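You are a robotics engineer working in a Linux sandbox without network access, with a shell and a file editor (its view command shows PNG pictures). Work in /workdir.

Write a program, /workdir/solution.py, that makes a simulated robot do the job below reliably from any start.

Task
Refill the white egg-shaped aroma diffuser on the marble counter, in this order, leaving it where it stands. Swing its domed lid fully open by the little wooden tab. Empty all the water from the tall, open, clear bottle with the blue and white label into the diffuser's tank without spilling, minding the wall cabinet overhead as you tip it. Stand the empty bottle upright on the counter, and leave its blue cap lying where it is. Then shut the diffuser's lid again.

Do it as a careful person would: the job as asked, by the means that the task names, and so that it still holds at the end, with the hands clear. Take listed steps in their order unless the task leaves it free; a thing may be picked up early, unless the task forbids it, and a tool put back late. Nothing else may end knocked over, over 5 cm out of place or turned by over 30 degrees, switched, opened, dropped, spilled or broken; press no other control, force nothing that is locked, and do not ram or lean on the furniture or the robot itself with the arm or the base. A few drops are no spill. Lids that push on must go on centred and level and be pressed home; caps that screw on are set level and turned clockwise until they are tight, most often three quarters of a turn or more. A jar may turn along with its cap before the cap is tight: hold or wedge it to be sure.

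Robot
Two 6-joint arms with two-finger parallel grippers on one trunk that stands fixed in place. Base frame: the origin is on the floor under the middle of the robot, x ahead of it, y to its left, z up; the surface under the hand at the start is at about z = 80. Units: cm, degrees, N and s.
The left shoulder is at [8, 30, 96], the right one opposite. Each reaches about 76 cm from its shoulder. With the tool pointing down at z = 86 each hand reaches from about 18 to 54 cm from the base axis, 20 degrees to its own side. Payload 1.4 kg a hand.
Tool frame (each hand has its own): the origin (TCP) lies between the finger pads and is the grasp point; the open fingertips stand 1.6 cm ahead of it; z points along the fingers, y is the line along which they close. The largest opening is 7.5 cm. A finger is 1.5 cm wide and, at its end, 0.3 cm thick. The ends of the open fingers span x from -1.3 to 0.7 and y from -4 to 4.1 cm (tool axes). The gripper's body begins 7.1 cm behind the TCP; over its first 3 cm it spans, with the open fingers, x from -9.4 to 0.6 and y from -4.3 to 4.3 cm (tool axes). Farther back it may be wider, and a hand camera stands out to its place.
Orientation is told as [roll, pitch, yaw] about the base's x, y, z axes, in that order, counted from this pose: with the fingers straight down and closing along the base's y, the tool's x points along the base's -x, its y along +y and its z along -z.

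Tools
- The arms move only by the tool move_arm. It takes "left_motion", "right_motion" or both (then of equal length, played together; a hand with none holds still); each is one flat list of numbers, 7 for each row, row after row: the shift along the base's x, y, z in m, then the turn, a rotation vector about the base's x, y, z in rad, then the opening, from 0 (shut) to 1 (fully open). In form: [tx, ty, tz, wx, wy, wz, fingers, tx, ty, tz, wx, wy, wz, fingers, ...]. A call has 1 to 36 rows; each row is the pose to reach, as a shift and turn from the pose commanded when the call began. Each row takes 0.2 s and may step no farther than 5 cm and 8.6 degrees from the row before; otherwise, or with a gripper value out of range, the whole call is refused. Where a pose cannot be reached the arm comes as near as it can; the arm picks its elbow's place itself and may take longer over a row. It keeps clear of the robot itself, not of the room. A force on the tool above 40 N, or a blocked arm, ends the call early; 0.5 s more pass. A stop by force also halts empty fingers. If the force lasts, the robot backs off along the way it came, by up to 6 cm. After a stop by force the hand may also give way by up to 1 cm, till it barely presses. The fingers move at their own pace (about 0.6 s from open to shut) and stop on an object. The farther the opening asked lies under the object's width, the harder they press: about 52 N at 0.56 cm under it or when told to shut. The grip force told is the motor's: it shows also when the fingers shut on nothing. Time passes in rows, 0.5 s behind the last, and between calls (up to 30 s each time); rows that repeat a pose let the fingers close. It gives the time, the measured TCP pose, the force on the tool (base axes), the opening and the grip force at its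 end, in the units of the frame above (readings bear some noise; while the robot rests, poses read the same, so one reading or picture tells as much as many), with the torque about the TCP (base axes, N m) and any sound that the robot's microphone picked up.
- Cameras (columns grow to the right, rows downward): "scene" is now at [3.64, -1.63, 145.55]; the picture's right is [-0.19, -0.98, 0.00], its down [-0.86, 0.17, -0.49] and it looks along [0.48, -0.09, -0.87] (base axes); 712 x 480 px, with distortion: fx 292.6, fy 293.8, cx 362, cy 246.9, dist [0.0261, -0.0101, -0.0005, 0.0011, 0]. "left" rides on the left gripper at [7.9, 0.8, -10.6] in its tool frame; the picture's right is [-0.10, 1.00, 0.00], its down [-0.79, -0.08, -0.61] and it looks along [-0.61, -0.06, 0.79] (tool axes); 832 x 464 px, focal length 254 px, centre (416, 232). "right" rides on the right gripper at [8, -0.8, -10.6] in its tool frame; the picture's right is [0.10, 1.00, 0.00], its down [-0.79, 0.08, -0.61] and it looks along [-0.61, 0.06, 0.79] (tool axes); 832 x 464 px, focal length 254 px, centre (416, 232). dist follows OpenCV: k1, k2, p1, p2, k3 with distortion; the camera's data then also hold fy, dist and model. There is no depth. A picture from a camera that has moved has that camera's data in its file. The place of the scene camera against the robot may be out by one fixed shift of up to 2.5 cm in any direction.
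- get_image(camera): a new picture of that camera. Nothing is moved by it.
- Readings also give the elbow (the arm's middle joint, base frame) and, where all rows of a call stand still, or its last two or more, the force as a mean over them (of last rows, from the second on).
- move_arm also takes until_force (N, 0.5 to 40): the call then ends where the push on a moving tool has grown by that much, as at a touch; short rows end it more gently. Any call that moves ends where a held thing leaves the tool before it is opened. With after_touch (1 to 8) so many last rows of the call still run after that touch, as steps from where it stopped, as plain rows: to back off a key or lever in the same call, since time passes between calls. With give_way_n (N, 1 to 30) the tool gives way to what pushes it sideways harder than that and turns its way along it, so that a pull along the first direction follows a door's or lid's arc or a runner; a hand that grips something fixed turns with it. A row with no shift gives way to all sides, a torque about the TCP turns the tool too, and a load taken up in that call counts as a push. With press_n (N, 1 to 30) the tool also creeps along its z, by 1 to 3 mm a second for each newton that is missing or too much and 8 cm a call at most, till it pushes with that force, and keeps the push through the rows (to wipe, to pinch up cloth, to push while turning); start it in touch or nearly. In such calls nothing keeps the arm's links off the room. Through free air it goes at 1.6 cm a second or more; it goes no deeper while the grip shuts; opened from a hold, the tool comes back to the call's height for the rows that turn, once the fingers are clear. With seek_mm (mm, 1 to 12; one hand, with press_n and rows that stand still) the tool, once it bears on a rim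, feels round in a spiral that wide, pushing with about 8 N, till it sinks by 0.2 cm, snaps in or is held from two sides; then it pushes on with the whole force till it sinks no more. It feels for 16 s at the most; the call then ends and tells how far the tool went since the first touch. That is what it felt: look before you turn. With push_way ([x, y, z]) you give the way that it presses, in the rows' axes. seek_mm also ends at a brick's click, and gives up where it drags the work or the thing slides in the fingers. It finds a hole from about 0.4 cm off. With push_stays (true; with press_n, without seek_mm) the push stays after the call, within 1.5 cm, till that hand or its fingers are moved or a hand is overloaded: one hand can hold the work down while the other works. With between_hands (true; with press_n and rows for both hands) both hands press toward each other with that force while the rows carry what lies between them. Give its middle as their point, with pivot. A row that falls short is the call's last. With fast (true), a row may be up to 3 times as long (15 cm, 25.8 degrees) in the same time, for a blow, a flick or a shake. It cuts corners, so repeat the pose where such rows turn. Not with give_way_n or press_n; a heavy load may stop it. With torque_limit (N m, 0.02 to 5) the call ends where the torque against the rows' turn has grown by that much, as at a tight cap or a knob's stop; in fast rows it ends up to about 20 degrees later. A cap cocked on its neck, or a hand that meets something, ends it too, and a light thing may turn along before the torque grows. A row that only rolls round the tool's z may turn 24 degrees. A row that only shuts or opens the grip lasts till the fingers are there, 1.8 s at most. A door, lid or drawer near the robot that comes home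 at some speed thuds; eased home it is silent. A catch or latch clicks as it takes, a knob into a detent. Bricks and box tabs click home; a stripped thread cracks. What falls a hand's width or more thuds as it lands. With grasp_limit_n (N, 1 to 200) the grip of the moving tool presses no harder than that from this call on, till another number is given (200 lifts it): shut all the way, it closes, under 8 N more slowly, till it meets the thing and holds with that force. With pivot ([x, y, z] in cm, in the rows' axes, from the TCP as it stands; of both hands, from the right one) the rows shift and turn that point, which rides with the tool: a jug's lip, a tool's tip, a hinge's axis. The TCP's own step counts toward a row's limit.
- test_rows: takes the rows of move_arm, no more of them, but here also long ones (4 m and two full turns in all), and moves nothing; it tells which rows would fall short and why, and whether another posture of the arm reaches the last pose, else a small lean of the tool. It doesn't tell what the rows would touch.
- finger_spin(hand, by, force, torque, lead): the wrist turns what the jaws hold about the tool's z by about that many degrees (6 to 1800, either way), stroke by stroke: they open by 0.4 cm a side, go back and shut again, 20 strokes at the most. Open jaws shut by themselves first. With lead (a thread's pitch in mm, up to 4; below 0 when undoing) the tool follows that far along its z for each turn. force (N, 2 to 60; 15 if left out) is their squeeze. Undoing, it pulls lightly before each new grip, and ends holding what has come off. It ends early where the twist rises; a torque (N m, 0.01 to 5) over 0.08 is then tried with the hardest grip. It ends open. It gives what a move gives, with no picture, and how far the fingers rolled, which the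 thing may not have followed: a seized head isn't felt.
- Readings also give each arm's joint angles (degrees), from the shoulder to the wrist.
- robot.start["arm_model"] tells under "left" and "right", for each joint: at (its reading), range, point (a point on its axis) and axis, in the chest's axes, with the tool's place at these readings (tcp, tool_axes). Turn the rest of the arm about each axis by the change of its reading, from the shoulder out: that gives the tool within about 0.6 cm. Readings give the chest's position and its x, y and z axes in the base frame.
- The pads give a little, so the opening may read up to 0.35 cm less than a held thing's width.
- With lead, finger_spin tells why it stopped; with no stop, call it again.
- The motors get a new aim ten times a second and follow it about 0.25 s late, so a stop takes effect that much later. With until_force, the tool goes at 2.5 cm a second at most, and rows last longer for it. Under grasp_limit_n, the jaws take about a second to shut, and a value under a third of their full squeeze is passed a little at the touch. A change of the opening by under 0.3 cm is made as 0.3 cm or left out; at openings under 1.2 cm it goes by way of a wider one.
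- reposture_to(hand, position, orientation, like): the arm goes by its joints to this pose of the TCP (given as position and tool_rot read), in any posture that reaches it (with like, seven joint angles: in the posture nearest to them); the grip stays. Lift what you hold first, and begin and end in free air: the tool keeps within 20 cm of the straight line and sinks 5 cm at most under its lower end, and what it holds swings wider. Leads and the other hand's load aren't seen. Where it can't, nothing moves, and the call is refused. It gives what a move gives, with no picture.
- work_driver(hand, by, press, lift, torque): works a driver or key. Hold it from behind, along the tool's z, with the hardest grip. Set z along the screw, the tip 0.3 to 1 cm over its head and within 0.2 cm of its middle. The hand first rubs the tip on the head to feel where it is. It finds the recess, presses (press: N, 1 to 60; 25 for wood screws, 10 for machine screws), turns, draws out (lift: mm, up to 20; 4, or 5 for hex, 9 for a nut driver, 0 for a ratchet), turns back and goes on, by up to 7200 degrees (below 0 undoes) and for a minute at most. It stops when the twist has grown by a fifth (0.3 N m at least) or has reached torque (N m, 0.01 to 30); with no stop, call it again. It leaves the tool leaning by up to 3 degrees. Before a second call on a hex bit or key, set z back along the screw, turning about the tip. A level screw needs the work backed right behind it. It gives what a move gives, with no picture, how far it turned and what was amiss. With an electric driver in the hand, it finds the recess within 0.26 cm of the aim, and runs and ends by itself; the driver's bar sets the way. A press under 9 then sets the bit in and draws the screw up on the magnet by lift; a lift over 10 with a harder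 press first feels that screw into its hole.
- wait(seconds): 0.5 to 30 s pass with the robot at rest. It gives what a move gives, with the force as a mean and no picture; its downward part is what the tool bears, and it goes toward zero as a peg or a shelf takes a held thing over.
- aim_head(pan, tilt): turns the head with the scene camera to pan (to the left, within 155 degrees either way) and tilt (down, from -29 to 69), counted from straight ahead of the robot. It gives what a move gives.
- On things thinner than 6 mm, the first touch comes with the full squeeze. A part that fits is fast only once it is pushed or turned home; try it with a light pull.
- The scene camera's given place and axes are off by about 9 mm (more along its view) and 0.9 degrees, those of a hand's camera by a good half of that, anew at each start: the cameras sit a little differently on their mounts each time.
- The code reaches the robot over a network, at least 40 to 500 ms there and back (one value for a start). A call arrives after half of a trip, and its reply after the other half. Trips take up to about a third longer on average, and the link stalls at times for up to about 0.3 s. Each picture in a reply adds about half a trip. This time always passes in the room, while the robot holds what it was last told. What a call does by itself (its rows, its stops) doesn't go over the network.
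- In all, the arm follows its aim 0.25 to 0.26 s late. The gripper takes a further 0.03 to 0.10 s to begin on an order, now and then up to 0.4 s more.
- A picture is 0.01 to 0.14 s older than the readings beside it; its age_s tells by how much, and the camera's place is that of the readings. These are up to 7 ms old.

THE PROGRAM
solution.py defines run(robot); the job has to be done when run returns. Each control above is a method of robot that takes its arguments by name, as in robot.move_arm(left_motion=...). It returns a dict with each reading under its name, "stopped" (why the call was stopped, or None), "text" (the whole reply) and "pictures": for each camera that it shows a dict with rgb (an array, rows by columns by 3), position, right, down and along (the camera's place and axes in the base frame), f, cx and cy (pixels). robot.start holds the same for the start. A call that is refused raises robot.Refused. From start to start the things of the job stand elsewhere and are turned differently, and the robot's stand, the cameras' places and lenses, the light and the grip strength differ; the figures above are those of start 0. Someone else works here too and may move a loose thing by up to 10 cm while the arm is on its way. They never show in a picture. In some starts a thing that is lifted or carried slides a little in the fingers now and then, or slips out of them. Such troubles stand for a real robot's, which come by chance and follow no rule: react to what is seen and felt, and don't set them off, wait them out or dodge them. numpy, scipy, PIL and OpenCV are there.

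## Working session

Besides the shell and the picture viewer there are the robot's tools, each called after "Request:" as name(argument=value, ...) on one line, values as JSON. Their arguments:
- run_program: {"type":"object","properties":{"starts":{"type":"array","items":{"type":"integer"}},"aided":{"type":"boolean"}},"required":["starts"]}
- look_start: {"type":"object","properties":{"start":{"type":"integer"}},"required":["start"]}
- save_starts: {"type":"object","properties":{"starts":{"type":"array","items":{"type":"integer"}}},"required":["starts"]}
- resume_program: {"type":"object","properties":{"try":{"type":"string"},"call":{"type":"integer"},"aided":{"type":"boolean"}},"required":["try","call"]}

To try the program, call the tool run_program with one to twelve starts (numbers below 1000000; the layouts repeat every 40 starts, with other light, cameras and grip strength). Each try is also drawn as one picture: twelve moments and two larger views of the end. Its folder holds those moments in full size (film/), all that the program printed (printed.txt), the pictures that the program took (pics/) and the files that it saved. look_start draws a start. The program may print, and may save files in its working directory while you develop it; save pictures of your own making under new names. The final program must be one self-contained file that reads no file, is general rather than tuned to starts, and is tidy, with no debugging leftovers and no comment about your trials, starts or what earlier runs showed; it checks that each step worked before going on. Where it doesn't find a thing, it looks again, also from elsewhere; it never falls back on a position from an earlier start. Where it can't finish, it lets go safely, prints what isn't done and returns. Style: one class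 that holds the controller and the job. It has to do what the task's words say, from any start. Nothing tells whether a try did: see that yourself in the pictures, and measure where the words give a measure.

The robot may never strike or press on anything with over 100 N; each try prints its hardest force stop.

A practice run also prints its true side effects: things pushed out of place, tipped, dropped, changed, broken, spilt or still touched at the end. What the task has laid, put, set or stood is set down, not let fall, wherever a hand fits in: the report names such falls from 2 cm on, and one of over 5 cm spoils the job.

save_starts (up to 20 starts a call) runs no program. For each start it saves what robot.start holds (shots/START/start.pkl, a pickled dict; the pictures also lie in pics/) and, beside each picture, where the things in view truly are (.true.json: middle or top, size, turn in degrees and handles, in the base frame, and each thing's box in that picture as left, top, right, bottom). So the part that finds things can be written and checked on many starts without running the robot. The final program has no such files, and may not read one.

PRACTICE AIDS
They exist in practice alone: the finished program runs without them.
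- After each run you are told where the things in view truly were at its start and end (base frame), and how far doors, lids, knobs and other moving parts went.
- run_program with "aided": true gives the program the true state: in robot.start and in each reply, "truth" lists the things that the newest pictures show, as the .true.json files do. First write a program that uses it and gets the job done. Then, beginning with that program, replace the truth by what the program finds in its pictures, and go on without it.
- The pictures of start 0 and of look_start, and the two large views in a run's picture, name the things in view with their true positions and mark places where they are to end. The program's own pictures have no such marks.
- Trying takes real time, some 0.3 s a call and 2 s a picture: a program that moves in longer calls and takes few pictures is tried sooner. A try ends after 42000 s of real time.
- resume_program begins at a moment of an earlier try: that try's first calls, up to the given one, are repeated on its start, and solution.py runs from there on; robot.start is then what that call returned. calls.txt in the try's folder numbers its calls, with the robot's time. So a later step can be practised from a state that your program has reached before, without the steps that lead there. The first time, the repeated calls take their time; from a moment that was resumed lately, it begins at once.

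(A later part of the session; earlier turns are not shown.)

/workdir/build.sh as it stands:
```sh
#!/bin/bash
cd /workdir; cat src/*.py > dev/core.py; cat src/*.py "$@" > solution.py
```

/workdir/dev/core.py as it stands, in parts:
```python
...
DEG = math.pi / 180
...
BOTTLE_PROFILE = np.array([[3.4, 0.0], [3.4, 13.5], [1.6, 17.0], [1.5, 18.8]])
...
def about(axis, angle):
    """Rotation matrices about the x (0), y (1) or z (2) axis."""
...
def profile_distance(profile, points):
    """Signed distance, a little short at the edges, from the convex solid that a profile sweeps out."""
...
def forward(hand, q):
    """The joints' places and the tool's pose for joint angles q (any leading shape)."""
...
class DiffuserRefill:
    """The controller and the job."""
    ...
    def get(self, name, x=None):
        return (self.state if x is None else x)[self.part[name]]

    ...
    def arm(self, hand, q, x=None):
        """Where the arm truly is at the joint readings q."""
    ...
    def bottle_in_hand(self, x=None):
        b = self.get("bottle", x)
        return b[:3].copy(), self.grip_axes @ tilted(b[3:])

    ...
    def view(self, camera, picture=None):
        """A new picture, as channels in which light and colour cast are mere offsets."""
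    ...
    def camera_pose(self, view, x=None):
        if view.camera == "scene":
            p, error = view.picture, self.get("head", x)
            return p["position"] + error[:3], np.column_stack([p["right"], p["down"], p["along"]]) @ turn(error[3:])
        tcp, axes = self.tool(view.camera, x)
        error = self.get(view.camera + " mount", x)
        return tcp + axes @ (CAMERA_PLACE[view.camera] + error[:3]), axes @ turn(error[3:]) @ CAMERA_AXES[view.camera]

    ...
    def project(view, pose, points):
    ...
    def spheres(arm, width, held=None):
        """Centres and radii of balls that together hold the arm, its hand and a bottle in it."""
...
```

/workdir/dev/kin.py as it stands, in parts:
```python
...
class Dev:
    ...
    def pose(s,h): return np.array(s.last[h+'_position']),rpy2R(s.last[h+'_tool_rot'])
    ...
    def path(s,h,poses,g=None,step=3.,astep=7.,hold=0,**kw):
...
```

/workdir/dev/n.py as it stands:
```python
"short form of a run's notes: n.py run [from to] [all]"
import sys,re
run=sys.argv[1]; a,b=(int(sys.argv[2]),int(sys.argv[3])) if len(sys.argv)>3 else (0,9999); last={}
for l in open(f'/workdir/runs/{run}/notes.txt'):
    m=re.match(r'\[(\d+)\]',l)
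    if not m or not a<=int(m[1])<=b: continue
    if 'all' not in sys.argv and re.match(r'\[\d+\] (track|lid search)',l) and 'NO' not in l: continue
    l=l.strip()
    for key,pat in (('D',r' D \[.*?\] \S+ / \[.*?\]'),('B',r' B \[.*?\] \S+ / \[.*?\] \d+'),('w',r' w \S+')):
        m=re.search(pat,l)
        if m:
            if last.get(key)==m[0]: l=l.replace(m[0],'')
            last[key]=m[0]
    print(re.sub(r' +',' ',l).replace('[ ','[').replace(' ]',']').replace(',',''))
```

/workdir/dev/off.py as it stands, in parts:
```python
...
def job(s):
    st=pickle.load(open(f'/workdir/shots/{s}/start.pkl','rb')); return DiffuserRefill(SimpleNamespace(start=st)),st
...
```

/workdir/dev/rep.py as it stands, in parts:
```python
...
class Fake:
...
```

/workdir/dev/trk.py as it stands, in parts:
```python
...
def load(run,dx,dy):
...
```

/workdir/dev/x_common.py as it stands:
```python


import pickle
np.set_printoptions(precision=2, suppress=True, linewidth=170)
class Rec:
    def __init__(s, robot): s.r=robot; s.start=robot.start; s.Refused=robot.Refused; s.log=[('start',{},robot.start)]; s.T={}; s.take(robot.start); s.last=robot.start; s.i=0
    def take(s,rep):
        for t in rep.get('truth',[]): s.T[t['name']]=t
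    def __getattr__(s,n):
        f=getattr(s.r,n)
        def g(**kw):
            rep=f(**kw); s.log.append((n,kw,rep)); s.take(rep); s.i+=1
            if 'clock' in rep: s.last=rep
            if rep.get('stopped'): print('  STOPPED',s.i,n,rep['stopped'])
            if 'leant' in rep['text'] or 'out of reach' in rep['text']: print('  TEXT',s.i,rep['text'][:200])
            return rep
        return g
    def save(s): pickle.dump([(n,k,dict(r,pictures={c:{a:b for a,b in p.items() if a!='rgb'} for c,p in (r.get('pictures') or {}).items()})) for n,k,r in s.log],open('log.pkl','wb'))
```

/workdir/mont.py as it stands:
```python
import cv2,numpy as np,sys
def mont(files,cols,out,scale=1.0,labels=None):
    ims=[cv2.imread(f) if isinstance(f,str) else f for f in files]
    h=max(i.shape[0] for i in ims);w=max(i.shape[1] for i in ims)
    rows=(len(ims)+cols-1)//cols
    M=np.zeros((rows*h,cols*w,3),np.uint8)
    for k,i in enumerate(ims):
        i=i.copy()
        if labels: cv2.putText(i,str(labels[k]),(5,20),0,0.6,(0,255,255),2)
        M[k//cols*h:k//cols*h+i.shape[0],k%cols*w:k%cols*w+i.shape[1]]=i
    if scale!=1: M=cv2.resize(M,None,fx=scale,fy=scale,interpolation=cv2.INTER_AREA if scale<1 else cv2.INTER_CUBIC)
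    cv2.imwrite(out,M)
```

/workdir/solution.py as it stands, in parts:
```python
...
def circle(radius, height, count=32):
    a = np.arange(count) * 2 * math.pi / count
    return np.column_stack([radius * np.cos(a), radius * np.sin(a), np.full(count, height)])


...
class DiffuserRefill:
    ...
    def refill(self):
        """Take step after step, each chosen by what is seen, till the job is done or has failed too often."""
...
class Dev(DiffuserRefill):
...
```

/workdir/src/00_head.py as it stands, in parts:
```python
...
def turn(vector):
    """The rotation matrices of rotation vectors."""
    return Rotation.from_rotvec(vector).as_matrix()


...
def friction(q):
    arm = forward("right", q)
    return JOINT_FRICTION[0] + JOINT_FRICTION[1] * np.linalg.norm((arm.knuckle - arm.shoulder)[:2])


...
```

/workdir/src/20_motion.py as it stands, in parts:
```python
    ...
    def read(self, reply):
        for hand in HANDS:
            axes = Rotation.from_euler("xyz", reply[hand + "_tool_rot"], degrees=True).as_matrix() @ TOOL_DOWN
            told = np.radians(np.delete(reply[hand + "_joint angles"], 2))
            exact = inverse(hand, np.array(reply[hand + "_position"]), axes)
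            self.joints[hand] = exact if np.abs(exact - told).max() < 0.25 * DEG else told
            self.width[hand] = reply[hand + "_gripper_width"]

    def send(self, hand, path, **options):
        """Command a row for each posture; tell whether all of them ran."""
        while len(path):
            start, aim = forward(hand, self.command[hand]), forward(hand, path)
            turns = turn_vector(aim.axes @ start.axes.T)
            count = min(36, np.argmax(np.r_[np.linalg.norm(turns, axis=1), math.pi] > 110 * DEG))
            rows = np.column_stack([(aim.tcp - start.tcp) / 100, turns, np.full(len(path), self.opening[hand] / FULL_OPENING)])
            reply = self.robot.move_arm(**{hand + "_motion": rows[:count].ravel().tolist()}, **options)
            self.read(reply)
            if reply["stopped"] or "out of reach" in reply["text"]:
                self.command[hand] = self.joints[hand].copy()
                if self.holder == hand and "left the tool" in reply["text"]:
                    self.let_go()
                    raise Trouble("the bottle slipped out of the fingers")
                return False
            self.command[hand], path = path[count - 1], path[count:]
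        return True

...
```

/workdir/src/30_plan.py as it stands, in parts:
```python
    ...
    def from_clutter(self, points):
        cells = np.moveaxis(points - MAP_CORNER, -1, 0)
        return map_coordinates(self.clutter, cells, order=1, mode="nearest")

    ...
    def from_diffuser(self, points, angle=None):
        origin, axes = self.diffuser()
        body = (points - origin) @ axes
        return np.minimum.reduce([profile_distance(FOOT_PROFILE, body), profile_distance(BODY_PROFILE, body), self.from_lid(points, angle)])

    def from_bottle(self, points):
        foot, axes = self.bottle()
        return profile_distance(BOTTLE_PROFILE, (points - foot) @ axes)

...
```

```bash
cd /workdir; sed -i 's/"left the tool" in reply\["text"\]/"left the tool" in str(reply["stopped"])/' src/20_motion.py; cat > dev/jumps.py <<'E'
import pickle,glob,numpy as np,sys
for f in sorted(glob.glob(f'/workdir/runs/{sys.argv[1]}*/log.pkl')):
    try: L=pickle.load(open(f,'rb'))
    except Exception as e: continue
    last={}; w={'left':0,'right':0}
    for i,(n,k,r) in enumerate(L):
        for h in w:
            if h+'_gripper_width' in r: w[h]=r[h+'_gripper_width']
        held=any(5.5<v<6.9 for v in w.values())
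        if r.get('stopped'): print(f[14:-8],i,r['stopped'][:70])
        for t in r.get('truth',[]):
            if t['name'] not in('distilled water bottle','distilled water bottle cap','aroma diffuser'): continue
            c=np.array(t['centre'])
            if t['name'] in last and np.linalg.norm(c-last[t['name']])>2 and not(held and t['name']=='distilled water bottle'): print(f[14:-8],i,t['name'][-8:],last[t['name']],c,t.get('tilt'))
            last[t['name']]=c
E
python3 dev/jumps.py 0 | head -30
```

```text
023_start11 50 diffuser [ 66.1 -14.8  85.5] [ 67.8 -13.5  85.5] 0
023_start12 257 r bottle [ 43.3 -18.8  89.4] [ 42.8 -21.2  89.7] 15
023_start12 261 r bottle [ 42.8 -21.2  89.7] [ 40.6 -30.9  83.8] 87
023_start13 133 stopped in row 5 (right hand): the force on the tool passed its limit 
023_start13 153 stopped in row 6 (right hand): the force on the tool passed its limit 
023_start18 145 r bottle [ 36.4 -10.8  89.4] [  0.8 -54.8   3.4] 90
023_start27 201 stopped in row 36 (left hand): the arm was blocked; the commanded pose
028_start45 16 r bottle [ 52.8 -15.2  89.4] [ 53.4 -11.9  89.7] 20
028_start45 21 r bottle [ 53.4 -10.1  89.4] [54.4 -3.3 84.8] 81
028_start54 16 r bottle [32.8 -5.  89.4] [29.9 -5.2 89.7] 17
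028_start54 18 r bottle [29.9 -5.2 89.7] [32.8 -5.  89.4] 0
028_start67 154 stopped in row 6 (right hand): the held thing left the tool; the comma
```

```bash
cd /workdir; cat > dev/q5.py <<'E'
import pickle,sys
sys.path.insert(0,'/workdir/dev')
from core import *
np.set_printoptions(precision=1,suppress=True,linewidth=170)
run,a,b=sys.argv[1],int(sys.argv[2]),int(sys.argv[3]); h=sys.argv[4] if len(sys.argv)>4 else 'right'
L=pickle.load(open(f'/workdir/runs/{run}/log.pkl','rb')); B0=None
for i in range(a,b):
    n,k,r=L[i]
    b={t['name']:t for t in r.get('truth',[])}.get('distilled water bottle')
    B0=B0 or b and b['centre'][:2]
    if h+'_position' in r and B0:
        q=np.radians(np.delete(r[h+'_joint angles'],2)); a=forward(h,q)
        c,rad=DiffuserRefill.spheres(a,r[h+'_gripper_width'])
        d=profile_distance(BOTTLE_PROFILE,c-[*B0,80])-rad
        print(i,q/DEG,a.tcp,'gap',d.min().round(1),d.argmin(),c[d.argmin()],b and (b['centre'],b.get('tilt')))
E
python3 dev/n.py 028_start54 12 24 | cut -c1-150; python3 dev/q5.py 028_start54 11 24; cat > dev/brush.py <<'E'
"any contact with things that should be left alone"
import pickle,glob,numpy as np,sys
for f in sorted(glob.glob(f'/workdir/runs/{sys.argv[1]}*/log.pkl')):
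    L=pickle.load(open(f,'rb')); first={}; w={'left':0,'right':0}; worst={}
    for i,(n,k,r) in enumerate(L):
        for h in w:
            if h+'_gripper_width' in r: w[h]=r[h+'_gripper_width']
        held=any(5.5<v<6.9 for v in w.values())
        if held: first.pop('distilled water bottle',0)
        for t in r.get('truth',[]):
            N=t['name']
            if 'centre' not in t or 'make-up' in N or 'lid' in N or 'cord' in N or held and N=='distilled water bottle': continue
            c=np.array(t['centre']); c0,t0=first.setdefault(N,(c,t.get('tilt') or 0)); d=np.linalg.norm(c-c0); dt=abs((t.get('tilt') or 0)-t0)
            if d+dt/5>worst.get(N,(1.0 if 'diffuser' in N else .3,))[0]: worst[N]=(round(d+dt/5,1),i,round(d,1),dt)
    print(f[14:-8],{k[-14:]:'@%d %.1fcm %ddeg'%v[1:] for k,v in worst.items()})
E
python3 dev/brush.py 028
```

```text
[12] survey r 0 lid -0.0 /0 D [57.2 -14.9 85.5] 0 / [57.2 -14.6] B [32.8 -5.0 89.4] 0 / [32.8 -4.8 89.4] 0 w 0.0 sag0.0 wall 75.1 -51.0
[12] plan right None 0 0.6 [[-8.0 8.0 84.0] [-8.0 8.0 72.0]]
[20] close in r 0 lid -0.0 /-0 B [32.7 -5.0 89.4] 0 / [32.7 -4.8 89.4] 0 miss [0.1 0.1 -0.] sag0.3
13 [ 24.1  -2.7 136.6  -8.9 132.7  56.9] [ 45.4 -21.8  95.1] gap 3.3 34 [ 35.1 -12.2  93.2] ([32.8, -5.0, 89.4], 0)
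16 [ 33.6  29.9 153.5 -83.7 131.   89.6] [ 45.3 -13.   90.2] gap -1.2 34 [35.3 -3.  90.6] ([29.9, -5.2, 89.7], 17)
18 [ 29.9  30.9 148.2 -80.1 127.6  89. ] [ 48.2 -13.4  90.5] gap 1.3 34 [38.2 -3.3 91. ] ([32.8, -5.0, 89.4], 0)
19 [ 30.   31.4 148.3 -80.7 127.6  88.7] [ 48.2 -13.3  90.3] gap 1.2 34 [38.1 -3.3 90.7] ([32.7, -5.0, 89.4], 0)
21 [ 26.9  32.6 144.5 -78.5 124.2  87.6] [ 50.3 -13.9  90.4] gap 3.1 34 [40.2 -4.  90.7] ([32.8, -5.0, 89.4], 0)
22 [ 27.   32.5 144.3 -77.5 124.3  87.7] [ 50.3 -13.9  90.2] gap 3.1 34 [40.2 -3.9 90.5] ([32.8, -5.0, 89.4], 0)
23 [ 26.9  31.9 145.1 -77.5 124.5  88. ] [ 50.1 -14.1  90.2] gap 2.9 34 [40.  -4.1 90.7] ([32.8, -5.0, 89.4], 0)
028_start41 {}
028_start45 {'d water bottle': '@22 13.0cm 83deg'}
028_start51 {'aroma diffuser': '@83 1.2cm 0deg'}
028_start52 {'d water bottle': '@214 0.1cm 1deg'}
028_start53 {'aroma diffuser': '@65 1.9cm 3deg', 'a diffuser key': '@65 3.2cm 0deg'}
028_start54 {'d water bottle': '@17 2.9cm 17deg'}
028_start58 {'d water bottle': '@182 0.2cm 2deg'}
028_start59 {}
028_start67 {'d water bottle': '@156 0.6cm 4deg'}
028_start68 {}
028_start72 {'d water bottle': '@17 0.5cm 3deg'}
028_start73 {}
```

```bash
cd /workdir; ./build.sh dev/x_common.py dev/x3.py; python3 dev/q5.py 028_start72 12 20 left; python3 dev/b.py 028_start58 | sed -E 's/plan  [0-9.]+ \[\[[^|]*\|/pour |/g'; python3 dev/q5.py 028_start58 170 183;  python3 dev/q5.py 028_start52 207 215; cat dev/k1.py
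```

```text
13 [ -3.9 -35.9 119.   62.1  89.8   0.2] [ 26.2  31.3 104. ] gap 36.1 28 [ 22.9  27.9 110.4] ([34.0, -7.8, 89.4], 0)
16 [ -3.9 -35.9 119.   62.1  89.8   0.2] [ 26.2  31.3 104. ] gap 36.1 28 [ 22.9  27.9 110.4] ([33.6, -7.8, 89.5], 3)
18 [ -3.9 -35.9 119.   62.1  89.8   0.2] [ 26.2  31.3 104. ] gap 36.1 28 [ 22.9  27.9 110.4] ([34.0, -7.8, 89.4], 0)
== 028_start58 | 0 D[71.8 -6.0] y-88 t0 | 12 survey lid -0.0 /0 | 12 plan right None 0 1.3 [[48 0 84] [48 -16 72]] >6 >20 >27 >40 >52 >64 >75 >86 >96 >105 | 73 survey lid 105.0 /103 | 73 plan right 10.8 (array([8.9 0.  2. ]) [-20 5 6]) | 90 lifted | 91 pour | 114 down | 117 stood | 123 survey lid 105.0 /103 | 123 plan left (2 0.0) 0 1.4 [[-24 8 0] [-24 8 0]] >104 >94 >81 >70 >58 >46 >35 >22 >12 >1 | 182 survey lid -0.0 /1
170 [ -4.  -36.1 118.9  62.1  90.3   0.3] [ 26.2 -31.5 104.2] gap 20.8 0 [ 27.3 -31.4 103.3] ([39.8, -13.2, 89.4], 0)
174 [ -4.  -36.1 118.9  62.1  90.3   0.3] [ 26.2 -31.5 104.2] gap 20.8 0 [ 27.3 -31.4 103.3] ([39.8, -13.2, 89.4], 0)
175 [ -4.  -36.1 118.9  62.1  90.3   0.3] [ 26.2 -31.5 104.2] gap 20.8 0 [ 27.3 -31.4 103.3] ([39.8, -13.2, 89.4], 0)
176 [ -4.  -36.1 118.9  62.1  90.3   0.3] [ 26.2 -31.5 104.2] gap 20.8 0 [ 27.3 -31.4 103.3] ([39.8, -13.2, 89.4], 0)
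177 [ -4.  -36.1 118.9  62.1  90.3   0.3] [ 26.2 -31.5 104.2] gap 20.8 0 [ 27.3 -31.4 103.3] ([39.8, -13.2, 89.4], 0)
178 [ -4.  -36.1 118.9  62.1  90.3   0.3] [ 26.2 -31.5 104.2] gap 20.8 0 [ 27.3 -31.4 103.3] ([39.8, -13.2, 89.4], 0)
179 [ -4.  -36.1 118.9  62.1  90.3   0.3] [ 26.2 -31.5 104.2] gap 20.8 0 [ 27.3 -31.4 103.3] ([39.8, -13.2, 89.4], 0)
207 [ -2.2  20.2 112.5 -18.3  59.6 -28.9] [ 58.6 -25.4  95.6] gap 11.6 27 [ 51.6 -24.6 101.2] ([44.0, -12.3, 89.4], 0)
208 [ -2.1  19.  111.5 -15.   59.4 -28.6] [ 58.2 -25.3  96.3] gap 11.8 27 [ 51.4 -24.5 102.1] ([44.0, -12.3, 89.4], 0)
209 [ -3.   17.7 101.1  -3.   58.9 -29.2] [ 59.5 -26.  101.3] gap 14.5 30 [ 52.  -26.7 103.8] ([44.0, -12.3, 89.4], 0)
210 [ 10.4 -36.1 113.4  65.5  90.3   0.3] [ 25.7 -26.4 106.8] gap 22.0 0 [ 26.9 -26.1 106. ] ([44.0, -12.3, 89.4], 0)
211 [ 10.4 -36.1 113.4  65.5  90.3   0.2] [ 25.7 -26.5 106.8] gap 22.0 0 [ 26.9 -26.1 106. ] ([44.0, -12.3, 89.4], 0)
"the job's flow on an ideal arm with ideal eyes"
from off import *
import io,contextlib
class Kin:
    Refused=type('Refused',(Exception,),{})
    def __init__(s,j): s.j=j; s.q={h:REST.copy() for h in HANDS}; s.w={h:0 for h in HANDS}; s.t=0; s.gap=9
    def rep(s):
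        r=dict(stopped=None,text='')
        for h in HANDS:
            a=forward(h,s.q[h]); r.update({h+'_position':a.tcp,h+'_tool_rot':Rotation.from_matrix(a.axes@TOOL_DOWN).as_euler('xyz',degrees=True),h+'_joint angles':np.insert(s.q[h]/DEG,2,0),h+'_gripper_width':s.w[h],h+'_contact_force':[0,0,0]})
        return r
    def wait(s,**k): return s.rep()
    aim_head=wait
    def move_arm(s,**k):
        h='left' if 'left_motion' in k else 'right'; R=np.reshape(k[h+'_motion'],(-1,7)); a=forward(h,s.j.command[h]); s.t+=.2*len(R)+.8
        Z=np.vstack([np.zeros(7),R]); M=turn(Z[:,3:6])
        if np.linalg.norm(np.diff(Z[:,:3],axis=0),axis=1).max()>.05 or np.linalg.norm(turn_vector(M[1:]@M[:-1].transpose(0,2,1)),axis=1).max()>8.6*DEG: raise s.Refused('step too long')
        for q in inverse(h,a.tcp+100*R[:,:3],turn(R[:,3:6])@a.axes): s.q[h]=np.clip(s.q[h],q-friction(q),q+friction(q))
        s.w[h]=6.5 if 'grasp_limit_n' in k or s.j.holder==h else 7.5*R[-1,6]
        return s.rep()
for s in map(int,sys.argv[1:]):
    j,T=ideal(s); j.robot=Kin(j); t=time.process_time(); o=[]
    for h in HANDS: j.command[h]=REST.copy(); j.opening[h]=0
    j.view=lambda *a:None; j.track=j.search=j.search_lid=j.search_walls=j.map_clutter=lambda *a:True
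    j.lid_follows=lambda v,a,w:(j.reset('lid',a,[1]),True)[1]
    j.note=lambda tag,*a:o.append('%s%s %.1f'%(getattr(a[0],'hand','p')[0],'%+d'%a[0].finger if getattr(a[0],'finger',0) else '',a[0].cost)) if tag=='plan' else o.append('moved %.0f'%np.linalg.norm(j.bottle()[0]-j.home)) if tag=='stood' else None
    f=io.StringIO()
    with contextlib.redirect_stdout(f): j.refill()
    print(s,', '.join(o),'| %ds+%ds'%(j.robot.t,time.process_time()-t),f.getvalue().replace('The diffuser is refilled and shut, and the bottle stands on the counter.','OK').replace('\n',' '),flush=True)
```

```bash
cd /workdir; python3 - <<'E'
s=open('dev/k1.py').read()
s=s.replace("s.t=0; s.gap=9","s.t=0; s.gap={}; s.step=''")
s=s.replace("""turn(R[:,3:6])@a.axes): s.q[h]=np.clip(s.q[h],q-friction(q),q+friction(q))
""","""turn(R[:,3:6])@a.axes):
            s.q[h]=np.clip(s.q[h],q-friction(q),q+friction(q)); j=s.j
            c,r=j.spheres(forward(h,s.q[h]),6.8 if j.holder==h else 7.5*R[-1,6],j.bottle_in_hand() if j.holder==h else None)
            import inspect; st=[f.f_code.co_name for f in iter(lambda f=[inspect.currentframe()]:(f.__setitem__(0,f[0].f_back),f[0])[1],None)]
            where='/'.join(n[:5] for n in st[::-1] if n in('draw_back','survey','open_lid','shut_lid','take_bottle','pour','stand_bottle','go','carry','close_in','push'))
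            G=dict(clut=j.from_clutter(c)-r,wall=j.get('wall')[0]+.8-c[:,0]-r,cnt=c[:,2]-80-r+1.9*(np.arange(len(r))>45))
            if not j.holder: G['BOT']=(j.from_bottle(c)-r)+9*((np.arange(len(r))<31)&('take_' in where and 'go' not in where or 'stand' in where))-.7
            if 'go' in where or 'carry' in where: G['dif']=j.from_diffuser(c)-r
            for n,g in G.items():
                if g.min()<s.gap.get(n,(0.1,))[0]: s.gap[n]=(g.min(),g.argmin(),where)
""")
s=s.replace("""f.getvalue().replace(""","""' '.join('%s %.1f/%d %s'%(n,*v) for n,v in j.robot.gap.items()),f.getvalue().replace(""")
open('dev/k1.py','w').write(s)
E
cd dev; export OMP_NUM_THREADS=1 OPENBLAS_NUM_THREADS=1; python3 k1.py $(seq 0 19) > ../v/1.txt 2>&1 & python3 k1.py $(seq 20 39) > ../v/2.txt 2>&1; wait; cat ../v/1.txt ../v/2.txt
```

```text
0 r 0.5, r 2.7, p 0.6, moved 8, r 0.6 | 159s+19s clut -0.5/46 stand cnt 0.1/46 stand OK 
1 r-1 7.3, r 5.9, p 3.5, moved 4, r 0.9 | 161s+23s clut -0.6/49 pour cnt 0.1/46 stand OK 
2 r 0.7, r 3.3, p 0.7, moved 0, r 0.6 | 163s+20s BOT -0.3/34 open_/go cnt 0.1/46 stand OK 
3 r 0.5, r 2.9, p 0.4, moved 0, l 0.9 | 174s+20s cnt 0.1/46 stand OK 
4 r 1.4, r 3.8, p 1.1, moved 0, r 1.0 | 162s+20s cnt 0.1/46 stand OK 
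5 r 1.6, r 3.9, p 1.8, moved 9, r 1.0 | 156s+21s clut -0.5/46 pour cnt 0.1/46 stand OK 
6 l 1.2, r 3.7, p 1.6, moved 4, r 0.7 | 156s+27s cnt 0.1/46 stand OK 
7 r 1.3, r 4.6, p 2.6, moved 9, r 1.2 | 165s+23s cnt 0.1/46 stand OK 
8 r 0.9, r 2.9, p 0.5, moved 8, r 2.5 | 171s+16s cnt 0.1/46 stand OK 
9 r 0.8, r 2.8, p 0.4, moved 0, l 2.1 | 168s+17s cnt 0.1/46 stand OK 
10 r 1.4, r 5.2, p 2.5, moved 0, r 1.2 | 166s+15s cnt 0.1/46 stand OK 
11 r+1 2.5, r 6.8, p 4.0, moved 0, r 0.8 | 168s+18s clut -0.1/48 pour cnt 0.1/46 stand OK 
12 r 2.4, r 5.5, p 2.9, moved 3, r 0.5 | 156s+19s clut -0.4/46 pour cnt 0.1/46 stand OK 
13 r 1.3, r 3.4, p 1.0, moved 3, r-1 2.2 | 169s+21s cnt 0.1/46 stand OK 
14 r 0.6, r 3.1, p 0.4, moved 0, r 2.2 | 173s+21s cnt 0.1/46 stand OK 
15 r 1.1, r 10.9, p 1.0, moved 4, r 1.2 | 170s+21s cnt 0.1/46 stand OK 
16 r 1.5, r 4.9, p 2.2, moved 0, r 1.0 | 160s+21s clut -0.1/46 pour cnt 0.1/46 stand OK 
17 r 0.9, r 3.2, p 1.0, moved 9, r 0.7 | 164s+20s cnt 0.1/46 stand OK 
18 r 1.3, r 8.1, p 1.8, moved 7, l 1.4 | 164s+19s cnt 0.1/46 stand OK 
19 l+1 2.0, r 5.2, p 2.6, moved 0, r 0.5 | 166s+28s cnt 0.1/46 stand OK 
20 r 1.0, r 2.9, p 0.9, moved 7, l 1.3 | 161s+18s cnt 0.1/46 stand OK 
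21 r 0.9, r 3.0, p 0.8, moved 9, l 1.3 | 158s+19s cnt 0.1/46 stand OK 
22 r 0.9, r 3.4, p 0.6, moved 0, r 2.0 | 166s+18s cnt 0.1/46 stand OK 
23 r 0.7, r 2.9, p 0.7, moved 9, r 0.7 | 159s+18s cnt 0.1/46 stand OK 
24 r 2.0, r 5.1, p 2.4, moved 6, r 0.8 | 156s+24s clut -1.4/46 pour cnt 0.1/46 stand OK 
25 r+1 2.3, r 5.2, p 2.6, moved 9, r 0.7 | 165s+23s BOT 0.0/34 open_/close cnt 0.1/46 stand OK 
26 r 0.4, r 2.5, p 0.4, moved 0, l 1.6 | 167s+22s cnt 0.1/46 stand OK 
27 r+1 2.5, r 5.9, p 2.9, moved 0, r 0.5 | 175s+23s cnt 0.1/46 stand OK 
28 l 1.6, r 5.4, p 2.8, moved 0, r 0.9 | 164s+16s cnt 0.1/46 stand OK 
29 r 1.6, r 4.3, p 2.1, moved 0, r 1.1 | 158s+18s clut -0.0/46 pour cnt 0.1/46 stand OK 
30 r 0.5, r 3.5, p 0.6, moved 9, r 0.6 | 161s+16s cnt 0.1/46 stand OK 
31 r 0.8, r 2.9, p 0.5, moved 0, l 1.7 | 169s+19s BOT -0.0/34 open_/go cnt 0.1/46 stand OK 
32 r 0.7, l 4.1, p 1.9, moved 0, r 1.9 | 161s+21s cnt 0.1/46 stand OK 
33 l+1 3.0, r 8.3, p 5.6, moved 0, r 0.7 | 166s+26s clut -0.1/48 pour cnt 0.1/46 stand OK 
34 r 1.3, r 2.7, p 0.6, moved 0, r 1.8 | 160s+20s cnt 0.1/46 stand OK 
35 r 1.0, r 3.4, p 0.8, moved 0, r 2.5 | 165s+21s cnt 0.1/46 stand OK 
36 r 1.0, r 3.7, p 0.9, moved 0, r 1.2 | 163s+19s cnt 0.1/46 stand OK 
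37 r 0.8, r 2.9, p 0.5, moved 0, l 2.1 | 165s+23s cnt 0.1/46 stand OK 
38 r 2.1, r 4.3, p 1.8, moved 4, r 0.6 | 164s+24s cnt 0.1/46 stand OK 
39 r 0.8, r 3.0, p 0.9, moved 9, r 0.6 | 166s+21s clut -0.2/46 stand cnt 0.1/46 stand OK 
```

```bash
cd /workdir; python3 dev/q5.py 028_start72 12 23 right; ls keep/023_start13 | head -12 | tr '\n' ' '; python3 - <<'E'
import sys; sys.path.insert(0,'/workdir/dev')
from off import *
# the left hand as the right camera / scene sees it at the start, with the balls drawn
ims=[]
for s,c,h in((0,'right','left'),(3,'left','right')):
    j,st=job(s); v=j.view(c,st['pictures'][c]); pose=j.camera_pose(v); C,r=j.spheres(j.arm(h,j.joints[h]),7.5); px=j.project(v,pose,C[[34]])[0]; print(px)
import glob
L=pickle.load(open('/workdir/runs/023_start13/log.pkl','rb'))
print([(i,n,k.get('camera')) for i,(n,k,r) in enumerate(L[:40]) if n=='get_image'])
E
```

```text
13 [ 27.7  16.8 144.8 -52.2 152.4  76.6] [ 47.8 -22.4  92.7] gap 3.7 33 [ 32.7 -16.1  97.4] ([34.0, -7.8, 89.4], 0)
16 [ 26.2  38.6 144.9 -82.5 118.8 110.5] [ 49.9 -13.3  88.8] gap 2.3 34 [39.6 -4.4 92.9] ([33.6, -7.8, 89.5], 3)
18 [ 23.1  39.2 140.8 -80.  115.5 111.3] [ 52.2 -14.   89.3] gap 4.0 34 [41.8 -5.3 93.6] ([34.0, -7.8, 89.4], 0)
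20 [ 20.   39.2 138.  -76.9 112.2 110.8] [ 53.9 -15.2  89.5] gap 5.5 34 [43.6 -6.5 93.8] ([34.0, -7.8, 89.4], 0)
22 [ 19.6  33.4 138.7 -70.5 111.7 110.7] [ 53.9 -15.4  91.2] gap 5.6 34 [43.6 -6.7 95.7] ([34.0, -7.8, 89.4], 0)
000_left.json 000_left.png 000_right.json 000_right.png 000_scene.json 000_scene.png 002_scene.json 002_scene.png 012_scene.json 012_scene.png 013_right.json 013_right.png [7000.9   776.75]
[-4295.7    567.57]
[(2, 'get_image', 'scene'), (10, 'get_image', 'scene'), (11, 'get_image', 'right'), (12, 'get_image', 'left'), (14, 'get_image', 'scene'), (15, 'get_image', 'scene'), (16, 'get_image', 'right'), (18, 'get_image', 'right'), (20, 'get_image', 'right'), (23, 'get_image', 'right'), (26, 'get_image', 'right'), (28, 'get_image', 'scene'), (29, 'get_image', 'right'), (30, 'get_image', 'left'), (32, 'get_image', 'scene'), (33, 'get_image', 'right'), (34, 'get_image', 'left'), (36, 'get_image', 'scene'), (37, 'get_image', 'right'), (38, 'get_image', 'left')]
```

```bash
cd /workdir; cat > dev/q6.py <<'E'
import pickle,sys
sys.path.insert(0,'/workdir/dev')
from core import *
np.set_printoptions(precision=1,suppress=True,linewidth=170)
for run,B0,calls in(('028_start54',[32.8,-5],(16,18,19,21)),('028_start72',[34,-7.8],(16,18)),('028_start45',[52.8,-15.2],(16,18,19))):
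    L=pickle.load(open(f'/workdir/runs/{run}/log.pkl','rb'))
    for i in calls:
        r=L[i][2]; b={t['name']:t for t in r.get('truth',[])}['distilled water bottle']
        if i==16: print({k:v for k,v in b.items() if k not in('name','box')})
        a=forward('right',np.radians(np.delete(r['right_joint angles'],2))); c,rad=DiffuserRefill.spheres(a,0)
        d=np.array(b['centre'][:2])-B0; A=about(2,math.atan2(d[1],d[0]))@about(1,b['tilt']*DEG); foot=np.array(b['centre'])-9.4*A[:,2]
        g=profile_distance(BOTTLE_PROFILE,(c-foot)@A)-rad; o=np.argsort(g)[:5]
        print(run[-2:],i,b['tilt'],[(int(k),round(float(g[k]),1)) for k in o],'axis in tool',[((foot+z*A[:,2]-a.tcp)@a.axes) for z in (6,13,18)])
E
python3 dev/q6.py
```

```text
{'centre': [29.9, -5.2, 89.7], 'size': [6.8, 6.8, 18.8], 'yaw': -141.0, 'tilt': 17, 'foot_top_z': [79.3, 100.1]}
54 16 17 [(34, 1.4), (35, 2.4), (36, 4.1), (37, 4.3), (38, 4.4)] axis in tool [array([  6.4,  -5. , -14.8]), array([  5.3,   1.3, -17.6]), array([  4.4,   5.8, -19.6])]
54 18 0 [(34, 1.3), (35, 2.5), (36, 4.4), (37, 5.0), (38, 5.1)] axis in tool [array([  6.9,  -5.8, -15.8]), array([  6.1,   1.1, -16.6]), array([  5.5,   6. , -17.3])]
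54 19 0 [(34, 1.3), (35, 2.5), (36, 4.4), (37, 5.0), (38, 5.0)] axis in tool [array([  6.8,  -5.6, -15.8]), array([  6. ,   1.3, -16.7]), array([  5.4,   6.3, -17.3])]
54 21 0 [(34, 3.1), (35, 4.6), (37, 5.8), (38, 5.8), (33, 6.2)] axis in tool [array([  7.3,  -5.7, -17.8]), array([  6.4,   1.1, -18.7]), array([  5.8,   6.1, -19.3])]
{'centre': [33.6, -7.8, 89.5], 'size': [6.8, 6.8, 18.8], 'yaw': -29.0, 'tilt': 3, 'foot_top_z': [79.9, 99.1]}
72 16 3 [(34, 2.8), (35, 2.8), (38, 2.9), (37, 3.3), (36, 3.7)] axis in tool [array([  3.1,  -6.4, -15.7]), array([  4.8,   0.2, -17.2]), array([  6.1,   4.9, -18.3])]
72 18 0 [(34, 4.0), (38, 4.2), (37, 4.4), (33, 4.7), (35, 4.7)] axis in tool [array([  3.3,  -7.5, -17.7]), array([  5.3,  -0.9, -18.8]), array([  6.8,   3.8, -19.6])]
{'centre': [53.4, -11.9, 89.7], 'size': [6.8, 6.8, 18.8], 'yaw': 137.0, 'tilt': 20, 'foot_top_z': [79.2, 100.1]}
45 16 20 [(34, 0.1), (35, 5.5), (36, 8.9), (28, 9.1), (29, 10.2)] axis in tool [array([ 12. ,  -5.7, -10.2]), array([ 13.3,   0.8, -12.2]), array([ 14.3,   5.5, -13.7])]
45 18 30 [(34, 0.5), (35, 5.6), (28, 8.7), (36, 8.8), (29, 10.2)] axis in tool [array([ 11.,  -7., -11.]), array([ 13.5,  -0.6, -12.5]), array([ 15.2,   4. , -13.6])]
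45 19 30 [(34, 0.6), (35, 5.7), (28, 8.8), (36, 8.9), (29, 10.2)] axis in tool [array([ 11. ,  -7.2, -11.1]), array([ 13.5,  -0.8, -12.5]), array([ 15.3,   3.7, -13.5])]
```

```bash
cd /workdir; cat > dev/q7.py <<'E'
from rep import *
import io,contextlib
ims=[]
for run,calls in(('023_start13',(15,28)),('023_start18',(15,29))):
    m=load(f'/workdir/runs/{run}/solution.py'); rb=Fake(run,40); j=m.Dev(rb); j.log=[]
    def hook(i,n,kw):
        if rb.L[i][1].get('camera')=='scene' and i>13 and len(ims)<2*(1+(run[-1]=='8')) and (not ims or len(ims)%2==0 or i>24):
            p=rb.L[i][2]['pictures']['scene']; v=m.SimpleNamespace(camera='scene',picture=p); pose=j.camera_pose(v); a=j.arm('right',j.joints['right'])
            C,r=j.spheres(a,0); px=j.project(v,pose,C); S=6; im=cv2.resize((255*(p['rgb'][...,::-1]/255)**.6).astype(np.uint8),None,fx=S,fy=S,interpolation=cv2.INTER_CUBIC)
            for k in range(22,42): cv2.circle(im,tuple(((px[k]+.5)*S).astype(int).tolist()),int(S*r[k]*p['f']/((C[k]-pose[0])@pose[1][:,2])),(0,255,0) if k in(34,35,36) else (0,0,255),1)
            c=((px[36]+.5)*S).astype(int); ims.append(im[c[1]-260:c[1]+260,c[0]-330:c[0]+330]); print(run,i,j.joints['right']/m.DEG)
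    rb.hook=hook
    try: j.refill()
    except End: pass
cv2.imwrite('/workdir/v/a.png',np.vstack([np.hstack(ims[:2]),np.hstack(ims[2:4])]))
E
cd dev; python3 q7.py
```

```text
023_start13 14 [ 22.58  36.37  78.32  25.15 121.78 -49.87]
023_start13 28 [ 25.36  54.93  64.66   4.22 134.   -65.38]
023_start18 14 [  0.22  37.77 100.52 -23.2   47.38  54.91]
023_start18 25 [  2.33  72.3   61.3  -50.46  43.02  88.7 ]
```

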